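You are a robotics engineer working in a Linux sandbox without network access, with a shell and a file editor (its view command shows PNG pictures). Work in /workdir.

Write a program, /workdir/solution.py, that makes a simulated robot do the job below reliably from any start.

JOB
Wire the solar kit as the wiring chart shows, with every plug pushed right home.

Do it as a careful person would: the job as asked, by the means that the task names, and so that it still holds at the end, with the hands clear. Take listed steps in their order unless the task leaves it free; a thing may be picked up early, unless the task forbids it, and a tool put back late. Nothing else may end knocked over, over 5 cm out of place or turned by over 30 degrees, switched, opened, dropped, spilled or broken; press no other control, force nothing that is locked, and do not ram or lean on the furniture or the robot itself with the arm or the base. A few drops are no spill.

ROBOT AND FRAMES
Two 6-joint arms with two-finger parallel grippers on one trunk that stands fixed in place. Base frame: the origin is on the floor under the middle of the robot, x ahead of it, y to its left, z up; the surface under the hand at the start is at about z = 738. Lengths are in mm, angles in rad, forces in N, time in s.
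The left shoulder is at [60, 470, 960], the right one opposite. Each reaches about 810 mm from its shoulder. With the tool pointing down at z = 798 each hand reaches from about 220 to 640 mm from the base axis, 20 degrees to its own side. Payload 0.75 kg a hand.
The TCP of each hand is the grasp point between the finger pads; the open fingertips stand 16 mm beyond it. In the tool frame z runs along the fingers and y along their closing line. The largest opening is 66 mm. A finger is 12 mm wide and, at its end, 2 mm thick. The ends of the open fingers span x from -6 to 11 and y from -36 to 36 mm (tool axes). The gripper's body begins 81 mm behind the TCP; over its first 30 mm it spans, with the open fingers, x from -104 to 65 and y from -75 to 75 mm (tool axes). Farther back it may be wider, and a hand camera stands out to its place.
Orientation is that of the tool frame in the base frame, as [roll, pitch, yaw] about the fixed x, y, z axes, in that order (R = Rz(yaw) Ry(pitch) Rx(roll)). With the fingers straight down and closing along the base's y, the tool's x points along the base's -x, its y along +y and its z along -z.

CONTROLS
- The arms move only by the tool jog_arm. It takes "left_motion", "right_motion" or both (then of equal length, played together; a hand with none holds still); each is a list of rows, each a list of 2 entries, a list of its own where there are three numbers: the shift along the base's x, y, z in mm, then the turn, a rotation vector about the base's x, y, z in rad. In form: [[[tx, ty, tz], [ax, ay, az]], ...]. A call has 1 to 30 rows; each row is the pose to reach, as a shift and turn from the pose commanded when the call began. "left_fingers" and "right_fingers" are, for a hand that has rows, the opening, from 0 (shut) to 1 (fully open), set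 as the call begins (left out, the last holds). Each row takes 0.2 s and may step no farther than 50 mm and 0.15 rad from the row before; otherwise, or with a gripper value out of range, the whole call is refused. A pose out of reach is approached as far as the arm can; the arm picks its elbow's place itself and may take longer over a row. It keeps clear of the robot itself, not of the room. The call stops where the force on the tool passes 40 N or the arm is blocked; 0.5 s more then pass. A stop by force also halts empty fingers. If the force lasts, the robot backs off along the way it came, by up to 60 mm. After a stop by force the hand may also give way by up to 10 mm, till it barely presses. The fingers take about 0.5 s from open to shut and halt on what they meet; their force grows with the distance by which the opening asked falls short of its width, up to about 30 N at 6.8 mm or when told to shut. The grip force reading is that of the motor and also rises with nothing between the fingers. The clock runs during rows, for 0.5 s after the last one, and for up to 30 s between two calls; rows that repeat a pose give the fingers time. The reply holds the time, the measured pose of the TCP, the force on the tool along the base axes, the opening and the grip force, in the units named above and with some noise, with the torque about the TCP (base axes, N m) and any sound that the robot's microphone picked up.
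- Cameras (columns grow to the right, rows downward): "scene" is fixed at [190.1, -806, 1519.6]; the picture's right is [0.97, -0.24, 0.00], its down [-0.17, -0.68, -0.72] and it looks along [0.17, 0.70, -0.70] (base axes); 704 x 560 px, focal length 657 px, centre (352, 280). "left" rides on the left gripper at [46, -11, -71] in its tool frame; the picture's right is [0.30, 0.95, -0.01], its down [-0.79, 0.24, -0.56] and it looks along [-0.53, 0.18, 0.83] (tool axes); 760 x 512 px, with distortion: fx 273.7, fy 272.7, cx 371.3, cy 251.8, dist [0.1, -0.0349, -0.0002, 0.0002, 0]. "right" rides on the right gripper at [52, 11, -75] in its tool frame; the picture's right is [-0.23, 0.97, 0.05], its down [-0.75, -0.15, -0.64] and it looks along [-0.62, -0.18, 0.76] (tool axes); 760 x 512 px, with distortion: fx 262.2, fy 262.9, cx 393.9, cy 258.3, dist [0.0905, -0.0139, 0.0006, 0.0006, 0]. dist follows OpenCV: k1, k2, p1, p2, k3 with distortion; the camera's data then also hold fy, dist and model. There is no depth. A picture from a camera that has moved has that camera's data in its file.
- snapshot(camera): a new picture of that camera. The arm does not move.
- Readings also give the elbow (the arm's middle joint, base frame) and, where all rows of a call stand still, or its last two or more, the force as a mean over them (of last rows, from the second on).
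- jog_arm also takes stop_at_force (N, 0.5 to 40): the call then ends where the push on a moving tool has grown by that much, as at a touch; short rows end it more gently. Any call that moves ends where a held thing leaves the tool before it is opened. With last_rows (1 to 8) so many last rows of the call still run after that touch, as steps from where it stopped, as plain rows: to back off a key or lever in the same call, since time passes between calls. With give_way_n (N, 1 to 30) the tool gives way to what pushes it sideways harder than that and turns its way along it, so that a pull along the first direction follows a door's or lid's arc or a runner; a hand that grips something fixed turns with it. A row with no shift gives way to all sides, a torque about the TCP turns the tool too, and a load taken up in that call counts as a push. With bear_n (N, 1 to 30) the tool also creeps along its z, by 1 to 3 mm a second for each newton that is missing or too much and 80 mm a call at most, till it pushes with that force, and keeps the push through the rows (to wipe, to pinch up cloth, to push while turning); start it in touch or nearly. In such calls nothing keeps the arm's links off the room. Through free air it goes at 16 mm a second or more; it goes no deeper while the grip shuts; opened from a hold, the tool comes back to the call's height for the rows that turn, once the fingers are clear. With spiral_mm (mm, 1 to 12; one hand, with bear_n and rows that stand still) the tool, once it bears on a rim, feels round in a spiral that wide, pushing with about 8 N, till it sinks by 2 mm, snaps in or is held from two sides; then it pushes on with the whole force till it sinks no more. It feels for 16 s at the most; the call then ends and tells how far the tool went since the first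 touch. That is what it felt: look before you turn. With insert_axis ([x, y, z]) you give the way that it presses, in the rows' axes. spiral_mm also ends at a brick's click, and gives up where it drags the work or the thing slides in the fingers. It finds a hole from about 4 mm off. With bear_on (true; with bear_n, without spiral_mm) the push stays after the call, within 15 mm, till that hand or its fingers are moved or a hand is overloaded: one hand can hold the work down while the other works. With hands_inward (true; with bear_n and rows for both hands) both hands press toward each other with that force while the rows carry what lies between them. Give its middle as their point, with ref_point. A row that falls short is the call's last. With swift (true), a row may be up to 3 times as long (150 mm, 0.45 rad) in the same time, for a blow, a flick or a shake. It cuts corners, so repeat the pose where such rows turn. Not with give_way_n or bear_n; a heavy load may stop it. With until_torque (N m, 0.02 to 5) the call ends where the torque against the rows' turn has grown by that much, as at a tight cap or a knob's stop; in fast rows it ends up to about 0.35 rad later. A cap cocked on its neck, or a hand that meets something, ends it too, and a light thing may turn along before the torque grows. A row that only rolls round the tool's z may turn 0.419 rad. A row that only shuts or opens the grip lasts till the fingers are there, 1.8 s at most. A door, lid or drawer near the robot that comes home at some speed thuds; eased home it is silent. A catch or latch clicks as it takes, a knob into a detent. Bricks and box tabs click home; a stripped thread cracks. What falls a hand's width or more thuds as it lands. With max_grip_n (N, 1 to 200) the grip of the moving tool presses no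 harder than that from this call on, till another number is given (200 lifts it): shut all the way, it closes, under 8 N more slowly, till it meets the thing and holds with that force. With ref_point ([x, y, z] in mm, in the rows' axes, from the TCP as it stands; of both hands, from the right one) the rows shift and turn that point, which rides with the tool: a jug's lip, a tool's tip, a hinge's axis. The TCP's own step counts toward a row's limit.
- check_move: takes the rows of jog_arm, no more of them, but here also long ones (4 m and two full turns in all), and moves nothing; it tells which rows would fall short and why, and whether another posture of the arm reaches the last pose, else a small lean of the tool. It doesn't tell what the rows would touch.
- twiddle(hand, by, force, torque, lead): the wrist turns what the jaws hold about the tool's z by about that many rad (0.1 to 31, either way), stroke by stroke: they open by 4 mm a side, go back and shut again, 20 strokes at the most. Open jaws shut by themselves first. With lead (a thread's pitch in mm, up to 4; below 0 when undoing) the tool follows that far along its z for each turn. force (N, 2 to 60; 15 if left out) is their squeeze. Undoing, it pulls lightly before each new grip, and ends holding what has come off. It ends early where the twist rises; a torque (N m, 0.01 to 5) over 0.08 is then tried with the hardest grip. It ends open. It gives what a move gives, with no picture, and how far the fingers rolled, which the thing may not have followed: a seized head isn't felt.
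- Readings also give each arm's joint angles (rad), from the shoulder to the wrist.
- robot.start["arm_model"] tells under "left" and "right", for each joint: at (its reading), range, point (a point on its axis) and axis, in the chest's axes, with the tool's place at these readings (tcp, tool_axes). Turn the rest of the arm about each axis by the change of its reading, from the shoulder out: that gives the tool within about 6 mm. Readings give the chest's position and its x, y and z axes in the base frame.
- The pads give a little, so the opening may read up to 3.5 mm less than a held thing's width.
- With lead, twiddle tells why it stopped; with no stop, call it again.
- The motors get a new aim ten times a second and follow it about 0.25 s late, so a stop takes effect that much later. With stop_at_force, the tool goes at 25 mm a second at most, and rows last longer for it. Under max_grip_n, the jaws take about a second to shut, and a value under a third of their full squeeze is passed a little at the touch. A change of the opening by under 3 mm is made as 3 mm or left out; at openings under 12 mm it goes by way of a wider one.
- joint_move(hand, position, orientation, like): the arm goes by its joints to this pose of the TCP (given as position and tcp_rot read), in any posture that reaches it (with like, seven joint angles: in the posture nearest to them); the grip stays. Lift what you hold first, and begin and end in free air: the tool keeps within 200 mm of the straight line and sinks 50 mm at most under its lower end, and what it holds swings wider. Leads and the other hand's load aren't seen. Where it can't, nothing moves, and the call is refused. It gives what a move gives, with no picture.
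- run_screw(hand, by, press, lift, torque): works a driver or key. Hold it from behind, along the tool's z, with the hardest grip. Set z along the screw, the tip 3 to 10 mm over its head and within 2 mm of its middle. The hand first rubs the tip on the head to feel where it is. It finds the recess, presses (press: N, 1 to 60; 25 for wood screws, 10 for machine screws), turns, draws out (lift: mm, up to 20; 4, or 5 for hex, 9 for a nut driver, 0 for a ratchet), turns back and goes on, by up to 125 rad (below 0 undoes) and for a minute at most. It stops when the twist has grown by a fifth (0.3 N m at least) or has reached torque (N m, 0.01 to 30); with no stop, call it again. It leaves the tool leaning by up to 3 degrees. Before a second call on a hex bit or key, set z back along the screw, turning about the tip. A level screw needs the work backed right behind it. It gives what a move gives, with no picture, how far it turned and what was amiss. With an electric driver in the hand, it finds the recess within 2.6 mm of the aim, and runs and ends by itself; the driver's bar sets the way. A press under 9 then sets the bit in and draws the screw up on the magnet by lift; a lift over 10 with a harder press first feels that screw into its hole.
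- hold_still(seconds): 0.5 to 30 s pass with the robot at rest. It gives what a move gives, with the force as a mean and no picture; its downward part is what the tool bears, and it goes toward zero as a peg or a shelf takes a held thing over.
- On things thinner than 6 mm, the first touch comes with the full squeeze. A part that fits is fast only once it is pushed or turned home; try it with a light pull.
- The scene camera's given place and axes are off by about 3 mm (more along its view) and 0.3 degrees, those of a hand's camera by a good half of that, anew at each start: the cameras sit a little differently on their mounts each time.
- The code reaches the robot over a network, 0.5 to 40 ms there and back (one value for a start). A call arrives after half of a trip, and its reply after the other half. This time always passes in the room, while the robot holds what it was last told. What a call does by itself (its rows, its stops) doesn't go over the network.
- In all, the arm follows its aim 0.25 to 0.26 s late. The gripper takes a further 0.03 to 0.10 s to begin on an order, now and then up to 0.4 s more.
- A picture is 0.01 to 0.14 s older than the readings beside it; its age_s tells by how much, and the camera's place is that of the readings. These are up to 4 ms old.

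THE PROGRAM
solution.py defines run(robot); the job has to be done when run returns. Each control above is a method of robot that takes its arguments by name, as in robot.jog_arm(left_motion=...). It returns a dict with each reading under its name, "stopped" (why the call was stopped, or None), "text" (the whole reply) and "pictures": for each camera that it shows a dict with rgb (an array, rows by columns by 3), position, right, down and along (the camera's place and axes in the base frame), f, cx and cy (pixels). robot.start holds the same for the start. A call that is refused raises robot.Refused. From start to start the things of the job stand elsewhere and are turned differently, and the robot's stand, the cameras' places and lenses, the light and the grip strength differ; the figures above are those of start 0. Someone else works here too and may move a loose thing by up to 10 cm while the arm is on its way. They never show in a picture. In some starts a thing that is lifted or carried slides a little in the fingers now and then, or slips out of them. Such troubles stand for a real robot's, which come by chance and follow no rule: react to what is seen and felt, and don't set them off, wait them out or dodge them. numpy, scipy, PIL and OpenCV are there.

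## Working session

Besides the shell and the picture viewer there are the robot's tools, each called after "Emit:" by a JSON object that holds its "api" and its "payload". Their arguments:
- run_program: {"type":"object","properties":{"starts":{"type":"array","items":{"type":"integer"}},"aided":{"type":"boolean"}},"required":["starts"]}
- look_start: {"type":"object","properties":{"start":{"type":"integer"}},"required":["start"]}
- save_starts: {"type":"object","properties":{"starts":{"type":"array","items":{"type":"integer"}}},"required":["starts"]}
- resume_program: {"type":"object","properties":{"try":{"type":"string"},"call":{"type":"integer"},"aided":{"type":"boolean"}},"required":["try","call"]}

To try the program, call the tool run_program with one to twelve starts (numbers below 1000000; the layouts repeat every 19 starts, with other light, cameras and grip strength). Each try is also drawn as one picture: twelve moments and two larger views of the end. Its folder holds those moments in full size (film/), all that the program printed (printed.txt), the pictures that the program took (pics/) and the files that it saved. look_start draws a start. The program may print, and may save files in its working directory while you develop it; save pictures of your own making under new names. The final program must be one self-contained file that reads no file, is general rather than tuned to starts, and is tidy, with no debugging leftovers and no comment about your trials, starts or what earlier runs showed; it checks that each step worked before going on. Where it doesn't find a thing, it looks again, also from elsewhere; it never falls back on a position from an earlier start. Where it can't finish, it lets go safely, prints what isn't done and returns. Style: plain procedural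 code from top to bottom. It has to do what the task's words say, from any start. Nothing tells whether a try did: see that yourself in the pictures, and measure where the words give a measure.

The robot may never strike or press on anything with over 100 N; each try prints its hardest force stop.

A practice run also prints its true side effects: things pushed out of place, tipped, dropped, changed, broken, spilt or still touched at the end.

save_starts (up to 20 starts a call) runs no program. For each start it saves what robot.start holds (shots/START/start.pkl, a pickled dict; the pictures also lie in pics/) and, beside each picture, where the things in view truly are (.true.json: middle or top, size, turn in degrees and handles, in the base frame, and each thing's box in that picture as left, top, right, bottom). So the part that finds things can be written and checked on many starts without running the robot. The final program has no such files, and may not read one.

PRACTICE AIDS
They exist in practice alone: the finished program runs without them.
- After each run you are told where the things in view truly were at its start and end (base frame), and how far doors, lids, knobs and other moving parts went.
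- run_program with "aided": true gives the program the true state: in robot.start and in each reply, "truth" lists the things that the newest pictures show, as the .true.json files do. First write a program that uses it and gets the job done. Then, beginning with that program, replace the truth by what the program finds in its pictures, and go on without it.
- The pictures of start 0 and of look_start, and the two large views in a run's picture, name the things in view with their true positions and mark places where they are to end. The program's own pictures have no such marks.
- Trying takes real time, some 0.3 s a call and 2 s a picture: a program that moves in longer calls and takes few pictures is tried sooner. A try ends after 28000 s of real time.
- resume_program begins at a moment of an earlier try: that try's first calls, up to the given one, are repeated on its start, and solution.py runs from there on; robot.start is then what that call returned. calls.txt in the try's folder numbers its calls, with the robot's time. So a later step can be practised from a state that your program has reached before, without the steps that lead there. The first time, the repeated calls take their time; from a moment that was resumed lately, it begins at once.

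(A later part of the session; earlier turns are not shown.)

```bash
cd /workdir && ls . dev dev/parts && cat dev/parts/10_base.py dev/parts/15_move.py
```

```text
.:
__pycache__
dev
pics
runs
shots
solution.py
start0
v

dev:
base0.py
exp1.py
exp2.py
fitk.py
free_008_start0.pkl
free_008_start10.pkl
free_008_start2.pkl
free_009_start1.pkl
free_009_start12.pkl
free_009_start3.pkl
go.py
go2.py
gt.pkl
harness.py
kin.py
mk.sh
parts
rp.py
sfm.py
sfm2.txt
sfm9.txt
sfm_005_start0.pkl
sfm_005_start2.pkl
sfm_005_start9.pkl
sv.py
t1.py
t10.py
t11.py
t12.py
t13.py
t14.py
t15.py
t16.py
t17.py
t18.py
t2.py
t3.py
t4.py
t5.py
t6.py
t7.py
t8.py
t9.py
util.py

dev/parts:
10_base.py
15_move.py
20_survey.py
30_plugs.py
"""Wires the solar kit: each lead goes from its socket on the charge unit to its device."""
import time

import cv2
import numpy as np
from scipy import ndimage, sparse
from scipy.optimize import least_squares
from scipy.sparse.csgraph import connected_components
from scipy.spatial.transform import Rotation

# The arms. An arm's error has 6 joint offsets, 3 link lengths, the mount's pose and the camera's pose.
SIDE = {'left': 1.0, 'right': -1.0}
OTHER = {'left': 'right', 'right': 'left'}
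LINKS = np.array([305.85, 300.0, 199.7])
ELBOW_SET = 0.196
WRIST_TO_TOOL = np.array([[0, 0, 1.0], [0, 1, 0], [-1, 0, 0]])
JOINT_LOW = np.array([-2.9, -1.0, 0.45, -2.85, -1.65, -2.85])
JOINT_HIGH = np.array([2.9, 1.19, 2.9, 2.85, 2.0, 2.85])
ERROR_SPREAD = np.r_[0.01, 0.015, 0.015, 0.05, 0.04, 0.05, [2.0] * 3, [0.008] * 3, [5.0] * 3, [0.004] * 3, [2.0] * 3]
NO_ERROR = np.zeros(len(ERROR_SPREAD))

# The kit. Sockets are numbered from left to right: panel, lamp, SOLAR, LIGHT, FAN, USB, fan, radio.
LEADS = {'yellow': (0, 2), 'white': (1, 3), 'blue': (6, 4), 'red': (7, 5)}
SOCKET_HEIGHT = 40.0
PLUG_WIDTH = {'yellow': 13.0, 'white': 13.0, 'blue': 13.0, 'red': 18.0}
PLUG_HALF_HEIGHT = 6.0
PIN_TIP = 25.0
CELL = 1.5

state = {}


# ---------------------------------------------------------------- geometry

def frame(rotation=None, place=(0, 0, 0)):
    out = np.eye(4)
    if rotation is not None:
        out[:3, :3] = rotation
    out[:3, 3] = place
    return out


def shift(x=0.0, y=0.0, z=0.0):
    return frame(None, (x, y, z))


def turn(axis, angle):
    out = np.eye(4)
    i, j = {'x': (1, 2), 'y': (2, 0), 'z': (0, 1)}[axis]
    out[i, i] = out[j, j] = np.cos(angle)
    out[j, i] = np.sin(angle)
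    out[i, j] = -out[j, i]
    return out


def nudge(six):
    return frame(cv2.Rodrigues(np.array(six[:3], float))[0], six[3:6])


def inverse(pose):
    return frame(pose[:3, :3].T, -pose[:3, :3].T @ pose[:3, 3])


def apply(pose, points):
    return np.asarray(points, float) @ pose[:3, :3].T + pose[:3, 3]


def gap(new, old):
    """The turn (a rotation vector) and the shift that lead from one pose to another."""
    return np.r_[Rotation.from_matrix(new[:3, :3] @ old[:3, :3].T).as_rotvec(), new[:3, 3] - old[:3, 3]]


def length(vectors):
    return np.linalg.norm(vectors, axis=-1)


def unit(vectors):
    return vectors / np.maximum(length(vectors), 1e-9)[..., None]


def shoulder(hand, error):
    return shift(60, 470 * SIDE[hand], 960) @ nudge(error[9:15])


def forward(hand, joints, error=NO_ERROR):
    q, s, links = joints + error[:6], -SIDE[hand], LINKS + error[6:9]
    return (shoulder(hand, error) @ turn('z', s * q[0]) @ turn('y', q[1] + ELBOW_SET) @ shift(z=links[0])
            @ turn('y', q[2] - ELBOW_SET - np.pi / 2) @ shift(links[1]) @ turn('x', s * q[3]) @ turn('y', q[4])
            @ turn('x', s * q[5]) @ shift(links[2]) @ frame(WRIST_TO_TOOL))


def backward(hand, pose, bend, error=NO_ERROR):
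    """The joint angles for a tool pose, with the wrist bent down (1) or up (-1)."""
    s, (upper, fore, wrist) = -SIDE[hand], LINKS + error[6:9]
    local = inverse(shoulder(hand, error)) @ pose @ shift(z=-wrist)
    far = length(local[:3, 3])
    yaw, rise = np.arctan2(local[1, 3], local[0, 3]), np.arcsin(local[2, 3] / far)
    lean = np.pi / 2 - rise - ELBOW_SET - np.arccos(min((upper ** 2 + far ** 2 - fore ** 2) / (2 * upper * far), 1))
    dip = np.arccos(min((fore ** 2 + far ** 2 - upper ** 2) / (2 * fore * far), 1)) - rise
    w = (turn('y', -dip) @ turn('z', -yaw) @ local)[:3, :3] @ WRIST_TO_TOOL.T
    return np.array([s * yaw, lean, dip + np.pi / 2 - lean, s * np.arctan2(bend * w[1, 0], -bend * w[2, 0]),
                     bend * np.arccos(np.clip(w[0, 0], -1, 1)), s * np.arctan2(bend * w[0, 1], bend * w[0, 2])]) - error[:6]


def tool_at(x, y, z, yaw, tilt):
    """A tool pose, with the fingers tilted forward from straight down; angles in degrees."""
    return shift(x, y, z) @ turn('z', np.radians(yaw)) @ turn('y', np.pi - np.radians(tilt))


# ---------------------------------------------------------------- moving

def call(name, **arguments):
    reply = getattr(state['robot'], name)(**arguments)
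    state['now'] = reply
    return reply


def joints_now(hand):
    return np.delete(state['now'][hand + '_joint angles'], 2)


def pose_read(hand):
    now = state['now']
    return frame(Rotation.from_euler('xyz', now[hand + '_tcp_rot']).as_matrix(), now[hand + '_position'])


def corrected(hand, joints, read, error):
    return forward(hand, joints, error) @ inverse(forward(hand, joints)) @ read


def pose_now(hand):
    """Where the tool truly is, in the work frame."""
    return state['work'] @ corrected(hand, joints_now(hand), pose_read(hand), state['error'][hand])


def joints_for(hand, pose, bend=None):
    bend = bend or (1 if joints_now(hand)[4] + state['error'][hand][4] > 0 else -1)
    return backward(hand, inverse(state['work']) @ pose, bend, state['error'][hand])


def lag_band(joints):
    """How far the command has to lead a joint that falls and one that rises, for friction and weight."""
    load = np.sin(joints[1] + ELBOW_SET)
    return (np.array([-4.8, -12.5 - 30 * load, -15, -6, -2, -3]) / 1000,
            np.array([4.8, -2 - 9 * load, -1.5, -1.5, 2, 4]) / 1000)


def send(commands, **options):
    """Plays lists of commanded tool poses, given by hand."""
    for hand, poses in commands.items():
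        steps = [gap(pose, state['command'][hand]) for pose in poses]
        options[hand + '_motion'] = [[step[3:].tolist(), step[:3].tolist()] for step in steps]
    reply = call('jog_arm', **options)
    for hand, poses in commands.items():
        state['command'][hand] = poses[-1]
    return reply


def swing(hand, joints):
    """Goes to these joint angles in one move, after which the commanded pose is known exactly."""
    aim = joints + np.mean(lag_band(joints), 0)
    pose = forward(hand, aim)
    reply = call('joint_move', hand=hand, position=pose[:3, 3].tolist(), like=np.insert(aim, 2, 0).tolist(),
                 orientation=Rotation.from_matrix(pose[:3, :3]).as_euler('xyz').tolist())
    state['command'][hand] = pose
    return reply


def set_fingers(hand, width, rows=2):
    return send({hand: [state['command'][hand]] * rows}, **{hand + '_fingers': width / 66})



def between(start, end, share):
    step = gap(end, start) * share
    return frame(Rotation.from_rotvec(step[:3]).as_matrix() @ start[:3, :3], start[:3, 3] + step[3:])


def bend_now(hand):
    return 1 if joints_now(hand)[4] + state['error'][hand][4] > 0 else -1


def commanded_joints(hand):
    here = joints_now(hand)
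    return min((backward(hand, state['command'][hand], bend) for bend in (1, -1)), key=lambda joints: length(joints - here))


def glide(hand, target, speed=120.0, **options):
    """Moves the tool along a straight line, easing in and out, with the command leading each joint by its lag."""
    start = pose_now(hand)
    step = gap(target, start)
    rows = int(min(30, 1 + np.ceil(max(length(step[3:]) / speed, length(step[:3]) / 0.42) / 0.2)))
    joints = joints_for(hand, start)
    lead, commands = commanded_joints(hand) - joints, []
    for share in (1 - np.cos(np.pi * np.arange(1, rows + 1) / rows)) / 2:
        before, joints = joints, joints_for(hand, between(start, target, share))
        lead = np.clip(lead + 30 * (joints - before), *lag_band(joints))
        commands.append(forward(hand, joints + lead))
    return send({hand: commands}, **options)


def settle(hand, target, tolerance=0.5):
    """Corrects the command till the tool is at the target."""
    for _ in range(8):
        here = pose_now(hand)
        miss = gap(target, here)
        if length(miss[3:]) < tolerance and length(miss[:3]) < 0.02 * tolerance:
            return True
        joints = joints_for(hand, here)
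        change = joints_for(hand, target) - joints
        lead = commanded_joints(hand) - joints
        falling, rising = lag_band(joints)
        lead = np.where(change > 0.0003, np.maximum(lead, rising - 0.001), np.where(change < -0.0003, np.minimum(lead, falling + 0.001), lead))
        send({hand: [forward(hand, joints + change + lead)]})
    return False
```

```bash
cd /workdir && cat dev/parts/20_survey.py dev/parts/30_plugs.py
```

```text
# ---------------------------------------------------------------- pictures

def camera_read(picture):
    axes = np.array([picture['right'], picture['down'], picture['along']]).T
    return frame(Rotation.from_matrix(axes).as_matrix(), picture['position'])


def look(hand):
    """A picture from a hand's camera, taken once the arm has come to rest."""
    time.sleep(0.25)
    picture = state['robot'].snapshot(camera=hand)['pictures'][hand]
    view = {'hand': hand, 'rgb': np.ascontiguousarray(picture['rgb']), 'joints': joints_now(hand),
            'read': camera_read(picture) @ inverse(state['camera'][hand]), 'width': state['now'][hand + '_width'],
            'focal': np.array([picture['f'], picture.get('fy', picture['f'])]),
            'centre': np.array([picture['cx'], picture['cy']]) - 0.5,
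            'dist': np.array(picture.get('dist', np.zeros(5)), float)}
    place_view(view)
    return view


def place_view(view):
    hand = view['hand']
    error = state['error'][hand]
    view['tool'] = state['work'] @ corrected(hand, view['joints'], view['read'], error)
    view['pose'] = view['tool'] @ state['camera'][hand] @ nudge(error[15:])


def project(view, points):
    """The pixels of points in the work frame; those behind or far beside the camera land outside the picture."""
    local = apply(inverse(view['pose']), points)
    depth = np.maximum(local[..., 2], np.maximum(length(local[..., :2]) / 1.9, 1e-6))
    x, y = local[..., 0] / depth, local[..., 1] / depth
    k1, k2, p1, p2, k3 = view['dist']
    r = x * x + y * y
    bulge = (1 + r * (k1 + r * (k2 + r * k3))) * np.where(depth > local[..., 2], 3, 1)
    flat = np.stack([x * bulge + 2 * p1 * x * y + p2 * (r + 2 * x * x), y * bulge + p1 * (r + 2 * y * y) + 2 * p2 * x * y], -1)
    return flat * view['focal'] + view['centre']


def undistort(view, pixels):
    flat = ((np.reshape(pixels, (-1, 2)) - view['centre']) / view['focal'])[:, None]
    if not len(flat):
        return np.zeros((0, 2))
    return cv2.undistortPointsIter(flat, np.eye(3), view['dist'], None, None, (3, 30, 1e-7))[:, 0]


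def sight_lines(view, pixels):
    flat = undistort(view, pixels)
    return unit(np.c_[flat, np.ones(len(flat))]) @ view['pose'][:3, :3].T


def crossing(eyes, lines):
    """The point nearest to some lines of sight, and how well they fix it."""
    across = np.eye(3) - lines[:, :, None] * lines[:, None]
    total = across.sum(0)
    return np.linalg.solve(total + 1e-9 * np.eye(3), np.einsum('nij,nj->i', across, eyes)), np.linalg.eigvalsh(total)[0]


# ---------------------------------------------------------------- calibrating the arms

def link_features(views):
    """Matches features between all pictures. Gives the picture, the place and the track of each sighting."""
    for i, a in enumerate(views):
        if 'links' in a:
            continue
        grey = cv2.cvtColor(a['rgb'], cv2.COLOR_RGB2GRAY)
        keys, marks = cv2.SIFT_create(2000, contrastThreshold=0.012).detectAndCompute(grey, None)
        a['pixels'] = np.array([key.pt for key in keys]) - 0.25
        a['flat'] = undistort(a, a['pixels'])
        a['marks'] = np.sqrt(marks / marks.sum(1, keepdims=True))
        a['links'] = []
        for j, b in enumerate(views[:i]):
            likeness = a['marks'] @ b['marks'].T
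            best = np.argpartition(-likeness, 1, axis=1)[:, :2]
            apart = np.sqrt(np.maximum(2 - 2 * np.take_along_axis(likeness, best, 1), 0))
            mine = np.flatnonzero((apart[:, 0] < 0.78 * apart[:, 1]) & (likeness.argmax(0)[best[:, 0]] == np.arange(len(best)))
                                  & (length(a['pixels'] - b['pixels'][best[:, 0]]) > 4))
            if len(mine) >= 15:
                _, fits = cv2.findEssentialMat(a['flat'][mine], b['flat'][best[mine, 0]], np.eye(3), cv2.RANSAC, 0.999, 0.004)
                if fits is not None and fits.sum() >= 15:
                    mine = mine[fits.ravel() > 0]
                    a['links'].append((j, mine, best[mine, 0]))
    first = np.cumsum([0] + [len(view['flat']) for view in views])
    ends = np.hstack([[first[i] + mine, first[j] + theirs] for i, a in enumerate(views) for j, mine, theirs in a['links']])
    _, track = connected_components(sparse.coo_matrix((np.ones(ends.shape[1]), ends), (first[-1],) * 2), False)
    keep = np.bincount(track)[track] >= 3
    owner = np.repeat(np.arange(len(views)), np.diff(first))
    return owner[keep], np.vstack([view['flat'] for view in views])[keep], track[keep]


def triangulate(poses, owner, flat, track):
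    """Gives the points of the sound tracks, and for each sighting the number of its point or -1."""
    lines = np.einsum('nij,nj->ni', poses[owner, :3, :3], unit(np.c_[flat, np.ones(len(flat))]))
    eyes = poses[owner, :3, 3]
    points, number = [], np.full(len(track), -1)
    for name in np.unique(track):
        mine = np.flatnonzero(track == name)
        point, firmness = crossing(eyes[mine], lines[mine])
        far = length(point - eyes[mine])
        if (firmness > 0.015 and 40 < far.min() and far.max() < 2000 and len(set(owner[mine])) == len(mine)
                and length(unit(point - eyes[mine]) - lines[mine]).max() < 0.15):
            number[mine] = len(points)
            points.append(point)
    return np.array(points), number


def calibrate(views):
    """Fits both arms' errors so that all pictures agree (a bundle adjustment). Gives the points seen."""
    def camera_pose(view, error):
        return corrected(view['hand'], view['joints'], view['read'], error) @ state['camera'][view['hand']] @ nudge(error[15:])

    def all_poses():
        poses = np.array([camera_pose(view, errors[arm]) for view, arm in zip(views, arms)])
        poses[:, :3, :3] = Rotation.from_rotvec(rests[:, :3]).as_matrix() @ poses[:, :3, :3]
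        poses[:, :3, 3] += rests[:, 3:]
        return poses

    def blocks(values, columns, count):
        shape = (values.shape[1] * len(values), values.shape[2] * count)
        return sparse.bsr_matrix((values, columns, np.arange(len(values) + 1)), shape=shape).tocsr()

    size = len(ERROR_SPREAD)
    arms = [list(SIDE).index(view['hand']) for view in views]
    unknown = np.r_[state['error']['left'], state['error']['right'], np.zeros(6 * len(views))]
    errors, rests = unknown[:2 * size].reshape(2, size), unknown[2 * size:].reshape(-1, 6)
    prior = (0.5 / np.r_[ERROR_SPREAD, ERROR_SPREAD, ([0.0012] * 3 + [0.3] * 3) * len(views)]) ** 2
    owner, flat, track = link_features(views)
    points, number = triangulate(all_poses(), owner, flat, track)
    owner, flat, number = owner[number >= 0], flat[number >= 0], number[number >= 0]
    focal = np.array([view['focal'][0] for view in views])[owner, None]
    chain = np.c_[np.zeros((6 * len(views), 2 * size)), np.eye(6 * len(views))]
    for step in range(24):
        if step % 8 == 0:
            for i, (view, arm) in enumerate(zip(views, arms)):
                here = camera_pose(view, errors[arm])
                slopes = [gap(camera_pose(view, errors[arm] + tiny), here) for tiny in 1e-5 * np.eye(size)]
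                chain[6 * i:6 * i + 6, arm * size:(arm + 1) * size] = 1e5 * np.array(slopes).T
        poses = all_poses()[owner]
        offset = points[number] - poses[:, :3, 3]
        local = np.einsum('nji,nj->ni', poses[:, :3, :3], offset)
        depth = np.maximum(local[:, 2:], 20)
        miss = (local[:, :2] / depth - flat) * focal
        weight = (1 + (length(miss) / max(0.7, 20 * 0.7 ** step)) ** 2)[:, None] ** -0.5
        axes = poses[:, :3, :3].transpose(0, 2, 1)
        slope = (axes[:, :2] - (local[:, :2] / depth)[:, :, None] * axes[:, 2:]) * (weight * focal / depth)[:, :, None]
        by_pose = blocks(np.concatenate([np.cross(slope, offset[:, None]), -slope], 2), owner, len(views))
        by_point = blocks(slope, number, len(points))
        firmness = np.tile(1e-5 * np.eye(3), (len(points), 1, 1))
        np.add.at(firmness, number, slope.transpose(0, 2, 1) @ slope)
        slack = blocks(np.linalg.inv(firmness), np.arange(len(points)), len(points))
        coupling, rest = by_pose.T @ by_point, (miss * weight).ravel()
        normal = chain.T @ (by_pose.T @ by_pose - coupling @ slack @ coupling.T).toarray() @ chain + np.diag(prior)
        pull = chain.T @ (by_pose.T @ rest - coupling @ (slack @ (by_point.T @ rest))) + prior * unknown
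        change = -np.linalg.solve(normal, pull)
        unknown += change
        points -= (slack @ (by_point.T @ rest + coupling.T @ (chain @ change))).reshape(-1, 3)
    state['error'] = {hand: errors[arm].copy() for arm, hand in enumerate(SIDE)}
    for view in views:
        place_view(view)
    sound = np.bincount(number, length(miss) < 1) >= np.maximum(3, 0.75 * np.bincount(number))
    return apply(state['work'], points[sound])


# ---------------------------------------------------------------- finding the table and the sockets

def find_rings(view):
    """The pixels of the pale rings with a dark middle that mark the sockets."""
    grey = cv2.resize(view['rgb'].min(2), None, fx=3, fy=3, interpolation=cv2.INTER_CUBIC)
    grey = cv2.GaussianBlur(grey, (0, 0), 1.2)
    hits = []
    for level in np.geomspace(30, 240, 26):
        outlines, family = cv2.findContours((grey > level).astype(np.uint8), cv2.RETR_CCOMP, cv2.CHAIN_APPROX_NONE)
        for outline, (_, _, child, parent) in zip(outlines, family[0] if outlines else []):
            if parent >= 0 or child < 0 or family[0][child][0] >= 0 or not 50 < len(outline) < 900:
                continue
            ring, hole = cv2.moments(outline), cv2.moments(outlines[child])
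            if 0.07 * ring['m00'] < hole['m00'] < 0.4 * ring['m00'] and ring['m00'] > 0.93 * cv2.contourArea(cv2.convexHull(outline)):
                middle, inner = (np.array([m['m10'], m['m01']]) / m['m00'] for m in (ring, hole))
                if length(middle - inner) < 0.06 * ring['m00'] ** 0.5:
                    hits.append(np.r_[(middle - 1) / 3, ring['m00'] / 9])
    hits, rings = np.reshape(hits, (-1, 3)), []
    while len(hits):
        same = length(hits[:, :2] - hits[0, :2]) < 2.5
        if same.sum() >= 2:
            rings.append(np.median(hits[same], 0))
        hits = hits[~same]
    return np.reshape(rings, (-1, 3))


def level_on_table(points, views):
    """Moves the work frame so that the table's top is at z = 0."""
    base = apply(inverse(state['work']), points)
    points = points[(abs(points[:, 2]) < 40) & (base[:, 0] > 220) & (base[:, 0] < 800) & (abs(base[:, 1]) < 750)]
    terms = np.c_[points[:, :2], np.ones(len(points))]
    plane = np.array([0, 0, max(points[:, 2], key=lambda z: np.sum(abs(points[:, 2] - z) < 3))])
    for spread in (4, 3, 2, 2, 1.5, 1.5, 1, 1, 1):
        weight = 1 / (1 + ((terms @ plane - points[:, 2]) / spread) ** 2)
        plane = np.linalg.lstsq(terms * weight[:, None], points[:, 2] * weight, rcond=None)[0]
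    move_work_frame(nudge([plane[1], -plane[0], 0, 0, 0, plane[2]]), views)


def move_work_frame(new, views):
    state['work'] = inverse(new) @ state['work']
    for view in views:
        place_view(view)


def find_sockets(views):
    """The rings that several pictures show in one row above the table, from left to right."""
    for view in views:
        if 'rings' not in view:
            view['rings'] = find_rings(view)
    eyes = np.array([view['pose'][:3, 3] for view in views for _ in view['rings']]).reshape(-1, 3)
    lines = np.vstack([sight_lines(view, view['rings'][:, :2]) for view in views])
    found = []
    for i, j in zip(*np.triu_indices(len(eyes), 1)):
        point, firmness = crossing(eyes[[i, j]], lines[[i, j]])
        if firmness > 0.01 and abs(point[2] - SOCKET_HEIGHT) < 8:
            agree = length(np.cross(point - eyes, lines)) < 1.0 + 0.003 * length(point - eyes)
            if agree[i] and agree[j]:
                found.append((agree.sum(), crossing(eyes[agree], lines[agree])[0], agree))
    points, used = [], np.zeros(len(eyes), bool)
    for _, point, agree in sorted(found, key=lambda item: -item[0]):
        if (agree & ~used).sum() >= 2 and all(length(point - other) > 25 for other in points):
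            points.append(point)
            used |= agree
    points = np.reshape(points, (-1, 3))
    rows = [points[length(np.cross(points - a, unit(b - a))) < 6] for i, a in enumerate(points) for b in points[:i]]
    row = max(rows, key=len, default=points)
    return row[np.argsort(-row[:, 1])]


def update_map(views):
    """Calibrates, and lays the work frame on the table with its y along the sockets and its x into them."""
    level_on_table(calibrate(views), views)
    row = find_sockets(views)
    if len(row) >= 3:
        slope, start = np.polyfit(row[:, 1], row[:, 0], 1)
        new = shift(start) @ turn('z', -np.arctan(slope))
        move_work_frame(new, views)
        row = apply(inverse(new), row)
    return row




# ---------------------------------------------------------------- finding the plugs

def in_sight(view, points):
    """Tells which points are in the picture and not behind a finger."""
    tool = inverse(view['tool'])
    eye = apply(tool, view['pose'][:3, 3])
    line = apply(tool, points) - eye
    near = eye + line * ((eye[0] + 0.31 * eye[2] - 12) / np.maximum(-line[..., 0] - 0.31 * line[..., 2], 1e-6))[..., None]
    far = eye + line * ((eye[0] - 0.2 * eye[2] + 5) / np.maximum(-line[..., 0] + 0.2 * line[..., 2], 1e-6))[..., None]
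    clear = (near[..., 2] > 22) & (far[..., 2] > 22) | (np.maximum(abs(near[..., 1]), abs(far[..., 1])) < view['width'] / 2 - 2.5)
    pixels = project(view, points)
    return clear & (pixels > 1).all(-1) & (pixels < np.array(view['rgb'].shape[1::-1]) - 2).all(-1)


def sample(view, points):
    pixels = project(view, points).astype(np.float32)
    return cv2.remap(view['rgb'], pixels, None, cv2.INTER_LINEAR, borderMode=cv2.BORDER_REPLICATE)


def ramp(value, low, high):
    return np.clip((value - low) / (high - low), 0, 1)


def colour_shares(rgb, wood):
    """How much each pixel looks like each lead, judged against the colour of the table round it."""
    red, green, blue = np.moveaxis(np.log((rgb + np.float32(8)) / (wood + np.float32(8))), -1, 0)
    warm, cool = red - green, blue - (red + green) / 2
    return {'yellow': ramp(0.3 * green - cool, 0.1, 0.33) * ramp(warm, 0.25, 0.1) * ramp(green, -0.5, -0.1),
            'white': ramp(blue, 0.15, 0.45) * ramp(cool, 0.04, 0.16) * ramp(red, -0.15, 0) * ramp(warm, 0.05, -0.03),
            'blue': ramp(cool, 0.2, 0.5) * ramp(red, 0.2, -0.1) * ramp(blue, -0.3, 0.1) * ramp(warm, -0.1, -0.25),
            'red': ramp(warm, 0.1, 0.28) * ramp(red, -0.4, -0.05)}


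def table_maps(views, middle, size):
    """Maps of the leads' colours on the table, from all these pictures, with the place of each cell."""
    x, y = (np.arange(-half, half, CELL) + centre for centre, half in zip(middle, np.divide(size, 2)))
    grid = np.dstack(np.broadcast_arrays(x[:, None], y, PLUG_HALF_HEIGHT))
    maps, total = dict.fromkeys(LEADS, 0), 1e-12
    for view in views:
        rgb = sample(view, grid)
        wood = cv2.medianBlur(rgb, 31)
        wood[x > -25] = wood[np.argmax(x > -25)]
        weight = in_sight(view, grid) * view['pose'][2, 3] ** 2 / length(grid - view['pose'][:3, 3]) ** 4
        maps = {colour: maps[colour] + weight * share for colour, share in colour_shares(rgb, wood).items()}
        total = total + weight
    return grid, {colour: (maps[colour] / total).astype(np.float32) for colour in LEADS}


def plug_stencil(colour, yaw):
    """Weights that add up to 1 over a plug's body and boot, and count against what lies round them."""
    x, y = CELL * np.mgrid[-24:25, -24:25]
    along, across = x * np.cos(yaw) + y * np.sin(yaw), abs(y * np.cos(yaw) - x * np.sin(yaw))
    outside = np.maximum(abs(along) - 16, across - PLUG_WIDTH[colour] / 2)
    boot = (along < -16) & (along > -32) & (across < 3)
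    around = (outside > 2.5) & (outside < 8) & ((along > -16) | (across > 5.5))
    ahead = (along > 20) & (along < 33) & (across < 3)
    flank = (outside < 0) & (across > 2.5)
    parts = (outside < 0, 0.25), (flank, 0.5), (boot, 0.25), (around, -0.9), (ahead, -0.15)
    return sum(weight * part / part.sum() for part, weight in parts).astype(np.float32)


def plug_guesses(grid, shares, colour, count):
    """The likeliest poses of plugs on a map."""
    yaws = np.radians(np.arange(-180, 180, 12))
    scores = np.array([cv2.filter2D(shares, -1, plug_stencil(colour, yaw), borderType=cv2.BORDER_CONSTANT) for yaw in yaws])
    best, guesses = scores.max(0), []
    for _ in range(count):
        cell = np.unravel_index(best.argmax(), best.shape)
        if best[cell] > 0.15:
            guesses.append((best[cell], frame(None, grid[cell]) @ turn('z', yaws[scores[:, cell[0], cell[1]].argmax()])))
            local = apply(inverse(guesses[-1][1]), grid)
            best[(abs(local[..., 0]) < 28) & (abs(local[..., 1]) < 11)] = 0
    return guesses


def plug_parts(colour):
    """Points whose hulls are a plug's body, boot, pin and top face. Its x runs to the pin and its z is up."""
    angles = np.arange(16) * np.pi / 8
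    circle = np.c_[0 * angles, np.cos(angles), np.sin(angles)]
    ball = np.vstack([circle * np.cos(rise) + [np.sin(rise), 0, 0] for rise in np.arange(-4, 5) * np.pi / 8])
    corners = np.mgrid[-1:2:2, -1:2:2, -1:2:2].reshape(3, -1).T
    half = np.array([15, PLUG_WIDTH[colour] / 2, PLUG_HALF_HEIGHT])
    body = (corners[:, None] * (half - 2) + 2 * ball).reshape(-1, 3)
    boot = np.r_[4 * circle - [15, 0, 0], 3.2 * circle - [25, 0, 0]]
    pin = np.vstack([circle * [0, half[1] - 3.75, 2.5] + [x, 0, 0] for x in (15, PIN_TIP)])
    return body, boot, pin, body[body[:, 2] > half[2] - 0.6]


def plug_outline(colour, eye):
    """Points on the edges that a camera sees of a plug, their outward directions, and which are on its silhouette."""
    ahead = unit(-eye)
    across = unit(np.cross(ahead, [0.01, 0, 1]))
    axes = np.array([across, np.cross(ahead, across)])
    hulls, points, normals, owners = [], [], [], []
    for number, part in enumerate(plug_parts(colour)):
        flat = (part @ axes.T * (length(eye) / ((part - eye) @ ahead))[:, None]).astype(np.float32)
        order = cv2.convexHull(flat, returnPoints=False).ravel()
        order = np.r_[order, order[0]]
        run = np.r_[0, np.cumsum(length(np.diff(flat[order], axis=0)))]
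        edge = np.array([np.interp(np.arange(0, run[-1], 2), run, part[order, i]) for i in range(3)]).T
        hulls.append(flat[order])
        points.extend(edge)
        normals.extend(unit(np.cross(np.roll(edge, -1, 0) - np.roll(edge, 1, 0), edge - eye)))
        owners.extend([number] * len(edge))
    points, normals, owners = np.array(points), np.array(normals), np.array(owners)
    flat = points @ axes.T * (length(eye) / ((points - eye) @ ahead))[:, None]
    body, boot, pin = (np.array([cv2.pointPolygonTest(hull, tuple(point), True) for point in flat]) for hull in hulls[:3])
    outer = (owners == 0) & (boot < 0) | (owners == 1) & (body < 0) & (abs(normals[:, 0]) < 0.9 * length(ahead[1:]))
    inner = ((owners == 3) & (body > 1.5) | (owners == 2) & (body < -1) | (owners == 1) & (body > 0) & (eye[0] < 0))
    return points[outer | inner], normals[outer | inner], outer[outer | inner]


def edge_scores(view, colour, wood, outline, poses):
    """How well a plug in each of these poses lies on the edges in a picture, from 0 to 1."""
    points, normals, outer = outline
    width = max(0.7, 1.3 * length(poses[0, :3, 3] - view['pose'][:3, 3]) / view['focal'][0])
    inside, outside = (sample(view, (points + side * width * normals) @ poses[:, :3, :3].transpose(0, 2, 1) + poses[:, None, :3, 3])
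                       for side in (-1, 1))
    step = np.log((inside + np.float32(12)) / (outside + np.float32(12)))
    contrast = np.tanh(length(step - 0.7 * step.mean(-1, keepdims=True)) / 0.25)
    hue = colour_shares(inside, wood)[colour] - colour_shares(outside, wood)[colour]
    return np.where(outer, 0.5 * contrast + 0.5 * hue, 0.5 * contrast)


def fit_plug(views, colour, pose, freedom):
    """Lays a plug's outline on the pictures. The freedom is the likely turn and shift, in its own axes."""
    chance = np.random.default_rng(0)
    angles = np.arange(40) * np.pi / 20
    ring = np.dstack([pose[0, 3] + np.outer([25, 35, 45], np.cos(angles)), pose[1, 3] + np.outer([25, 35, 45], np.sin(angles)), np.zeros((3, 40))])
    ring[..., 0] = np.minimum(ring[..., 0], -5)
    sights = []
    for view in views:
        outline = plug_outline(colour, apply(inverse(pose), view['pose'][:3, 3]))
        seen, bare = in_sight(view, apply(pose, outline[0])), in_sight(view, ring)
        if seen.mean() > 0.7 and bare.any():
            weight = seen / np.sum(seen * (0.5 + 0.5 * outline[2])) / length(pose[:3, 3] - view['pose'][:3, 3])
            sights.append((view, np.median(sample(view, ring)[bare], 0), outline, weight))
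    if not sights:
        return 0, pose
    total = sum(weight @ (0.5 + 0.5 * outline[2]) for _, _, outline, weight in sights)
    steps = chance.normal(size=(500, 6))
    for _ in range(7):
        poses = np.tile(np.eye(4), (len(steps), 1, 1))
        poses[:, :3, :3], poses[:, :3, 3] = Rotation.from_rotvec(steps[:, :3] * freedom[:3]).as_matrix(), steps[:, 3:] * freedom[3:]
        poses = pose @ poses
        scores = sum(edge_scores(view, colour, wood, outline, poses) @ weight for view, wood, outline, weight in sights) / total
        best = np.argsort(0.002 * (steps ** 2) @ np.greater(freedom, 0) - scores)[:15]
        steps = np.r_[steps[best], np.repeat(steps[best], 10, 0) + chance.normal(size=(150, 6)) * (0.03 + 0.5 * steps[best].std(0))]
    return scores[best[0]], poses[best[0]]
```

```bash
cd /workdir && cat dev/harness.py dev/exp1.py dev/exp2.py dev/rp.py dev/sv.py dev/mk.sh
```

```text
# ---- development harness
import pickle as _pickle, traceback as _tb
np.set_printoptions(precision=2, suppress=True, linewidth=200)
_run = run
class _Rec:
    def __init__(s, robot):
        s.r = robot; s.start = robot.start; s.Refused = robot.Refused; s.log = []; s.add('start', {}, robot.start)
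    def add(s, n, a, r):
        d = dict(r); d['pictures'] = {c: {k: v for k, v in p.items() if k != 'rgb'} for c, p in r.get('pictures', {}).items()}
        s.log.append((n, a, d))
        if 'truth' in r and r.get('pictures'): s.truth = r['truth']
    def __getattr__(s, n):
        def f(**a):
            try: r = getattr(s.r, n)(**a)
            except s.Refused as e:
                s.log.append((n, a, str(e))); print('REFUSED', n, e); raise
            s.add(n, a, r)
            extra = [l for l in r['text'].split('\n') if not l.startswith(('left_', 'right_', 'chest', 'time', 'taken')) and 'joints allow' not in l]
            if extra and n != 'check_move': print('   #%d' % (len(s.log) - 1), extra)
            return r
        return f
def run(robot):
    rec = _Rec(robot)
    try: _run(rec)
    except Exception: print(_tb.format_exc())
    finally:
        _pickle.dump(rec.log, open('log.pkl', 'wb'))
        _pickle.dump({k: v for k, v in state.items() if k in ('error', 'work', 'camera', 'sockets', 'command', 'dbg', 'tips', 'plugged')}, open('state.pkl', 'wb'))
def run(robot):
    state.update(robot=robot, now=robot.start, command={}, work=shift(z=-738), error={hand: NO_ERROR for hand in SIDE})
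    state['camera'] = {hand: inverse(pose_read(hand)) @ camera_read(robot.start['pictures'][hand]) for hand in SIDE}
    views=[]
    def visit(hand,pose,bend):
        q=joints_for(hand,pose,bend)
        if (q<JOINT_LOW).any() or (q>JOINT_HIGH).any(): print('skip',hand,pose[:3,3],q); return
        try: swing(hand,q)
        except robot.Refused: return
        views.append(look(hand))
    for hand in SIDE: visit(hand,tool_at(310,SIDE[hand]*480,270,0,5),1)
    for hand,s in SIDE.items():
        for x,y,z,yaw,tilt in [(320,330,260,0,10),(320,180,250,-25,5),(330,40,250,0,10),(350,30,160,-30,35),(340,150,160,15,35),(330,330,170,-40,25),(320,450,200,10,10)]:
            visit(hand,tool_at(x,s*y,z,s*yaw,tilt),1)
    row=update_map(views); print(len(row),state['now']['time'])
    mid=apply(state['work'],[330,0,738])[1]
    for hand,s in SIDE.items():
        for x,y,z,yaw,tilt,bend in [(-110,240,110,-30,30,1),(-110,30,90,0,40,1),(-110,130,90,10,45,1),(-100,150,90,-10,45,-1),(-100,280,90,0,50,-1),(-100,420,100,0,50,-1)]:
            visit(hand,tool_at(x,mid+s*y,z,s*yaw,tilt),bend)
        visit(hand,state['work']@tool_at(310,s*480,1000,0,15),1)
    row=update_map(views); state['sockets']=row
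    print(len(row),row[:,0],np.diff(row[:,1]),row[:,2],state['now']['time'])

def tip(hand): return apply(pose_now(hand)@hold,[25,0,0])-state['sockets'][3]*[0,1,1]
def force(hand): return (state['work'][:3,:3]@state['now'][hand+'_force']).round(1)
hold=inverse(tool_at(-13.5,0,12.3,0,40))
K=np.array([90,265,210,75,180,15.])
def jac(h,q): 
    f=lambda q: apply(state['work']@forward(h,q,state['error'][h])@hold,[20,0,0]); return np.array([f(q+d)-f(q) for d in 1e-5*np.eye(6)]).T*1e5
def run(robot):
    import pickle
    state.update(pickle.load(open('/workdir/runs/014_start0/state.pkl','rb')))
    state.update(robot=robot, now=robot.start)
    h='right'; s=state['sockets'][3]
    at=lambda x,y,z: shift(x-25,s[1]+y,s[2]+z)@inverse(hold)
    for F in (0,2,4,6,8,10,13,16,19,22,25,28,15,0,-2,-4,-6,-8,-10,-12,-15,-18,-21,0):
        x=tip(h)[0]; sg=1 if F>=0 else -1
        q=joints_for(h,at(x+sg,1,2.8)); dq=q-joints_for(h,at(x,1,2.8))
        lead=np.where(dq>0,*lag_band(q)[::-1])+jac(h,q).T@[F,0,0]/1000/K
        q0=commanded_joints(h)
        send({h:[forward(h,q0+(q+lead-q0)*t) for t in (.33,.67,1)]}); print(F,tip(h).round(1),(gap(pose_now(h),at(x,1,2.8))[:3]*1000).round(),force(h),(1000*(commanded_joints(h)-joints_for(h,pose_now(h)))).round()); look(h)
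        if tip(h)[0]<0: break
    print(' '*1500)
import glob,pickle,os,json,sys
for _f in sorted(glob.glob('/workdir/dev/parts/*.py')): exec(compile(open(_f).read(),_f,'exec'))
np.set_printoptions(precision=2,suppress=True,linewidth=200)
time.sleep=lambda s:None
class _Fake:
    def snapshot(s,camera): return s.reply
def load(run):
    d=glob.glob(f'/workdir/runs/{run}')[0]
    log=pickle.load(open(d+'/log.pkl','rb')); state.clear(); state.update(pickle.load(open(d+'/state.pkl','rb')))
    pics=[p for p in sorted(glob.glob(d+'/pics/*.png'),key=lambda p:int(os.path.basename(p).split('_')[0])) if not os.path.basename(p).startswith('000')]
    state['robot']=_Fake(); V=[]; k=0; T={}
    for i,(n,a,r) in enumerate(log):
        if isinstance(r,str): continue
        if n=='snapshot':
            c=a['camera']; p=pics[k]; k+=1
            if c=='scene': continue
            r['pictures'][c]['rgb']=cv2.imread(p)[...,::-1]
            state['robot'].reply=r; v=look(c); v['call']=i; v['truth']=r.get('truth'); v['time']=state['now']['time']; V.append(v)
            for t in r.get('truth') or []: T[(t['name'],tuple(t['centre']))]=t
        elif 'left_position' in r: state['now']=r
    return V,[T[k] for k in sorted(T)],log
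def sheet(ims,n,path,q=90):
    ims=list(ims)
    while len(ims)%n: ims.append(np.zeros_like(ims[0]))
    cv2.imwrite(path,np.vstack([np.hstack(ims[i:i+n]) for i in range(0,len(ims),n)])[...,::-1],[1,q])
SURVEYS=sorted([os.path.basename(p) for p in glob.glob('/workdir/runs/00[89]_*')],key=lambda s:int(s.split('start')[1]))
def zoom(v,centre,half=50,k=6,lines=(),flip=True):
    c=np.round(project(v,centre)).astype(int)
    M=np.array([[k,0,-(c[0]-half)*k],[0,k,-(c[1]-half)*k]],float)
    im=cv2.warpAffine(v['rgb'],M,(2*half*k,2*half*k),flags=cv2.INTER_CUBIC)
    for pts,col in lines:
        p=(project(v,pts)-(c-half))*k
        cv2.polylines(im,[np.round(p*16).astype(np.int32)],False,col,1,cv2.LINE_AA,4)
    return np.ascontiguousarray(im[::-1,::-1]) if flip else im
def plug_lines(P,w=13,col=(255,0,255)):
    L=[]; a=np.linspace(0,2*np.pi,25)
    for x in (-15,15): L.append([[x,sy*w/2,sz*6] for sy,sz in [(1,1),(1,-1),(-1,-1),(-1,1),(1,1)]])
    for sy,sz in [(1,1),(1,-1),(-1,-1),(-1,1)]: L.append([[x,sy*w/2,sz*6] for x in (-15,15)])
    for x,r in ((25,2.75),(-25,3.25)): L.append(np.c_[a*0+x,r*np.cos(a),r*np.sin(a)])
    return [(apply(P,l),col) for l in L]
def ring_lines(s,col=(0,255,0)):
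    a=np.linspace(0,2*np.pi,25); return [(s+np.c_[a*0,r*np.cos(a),r*np.sin(a)],col) for r in (3.25,7.25)]
exec(open('/workdir/dev/rp.py').read())
V,T,log=load(sys.argv[1]+'*')
idx=eval(sys.argv[2]) if len(sys.argv)>2 else range(len(V))
sc=float(sys.argv[3]) if len(sys.argv)>3 else .5
print(len(V))
ims=[]
for i in idx:
    im=cv2.resize(V[i]['rgb'][::-1,::-1],None,fx=sc,fy=sc,interpolation=cv2.INTER_AREA)
    cv2.putText(im,f"{i} {V[i]['hand']} #{V[i]['call']} t{V[i]['time']:.0f}",(3,14),0,.5,(0,255,0),1); ims.append(im)
sheet(ims,min(len(ims),int(2/sc+.01)),'/workdir/v/a.jpg')
#!/bin/bash
cd /workdir; cat dev/parts/*.py $@ dev/harness.py > solution.py; python3 -m py_compile solution.py
```

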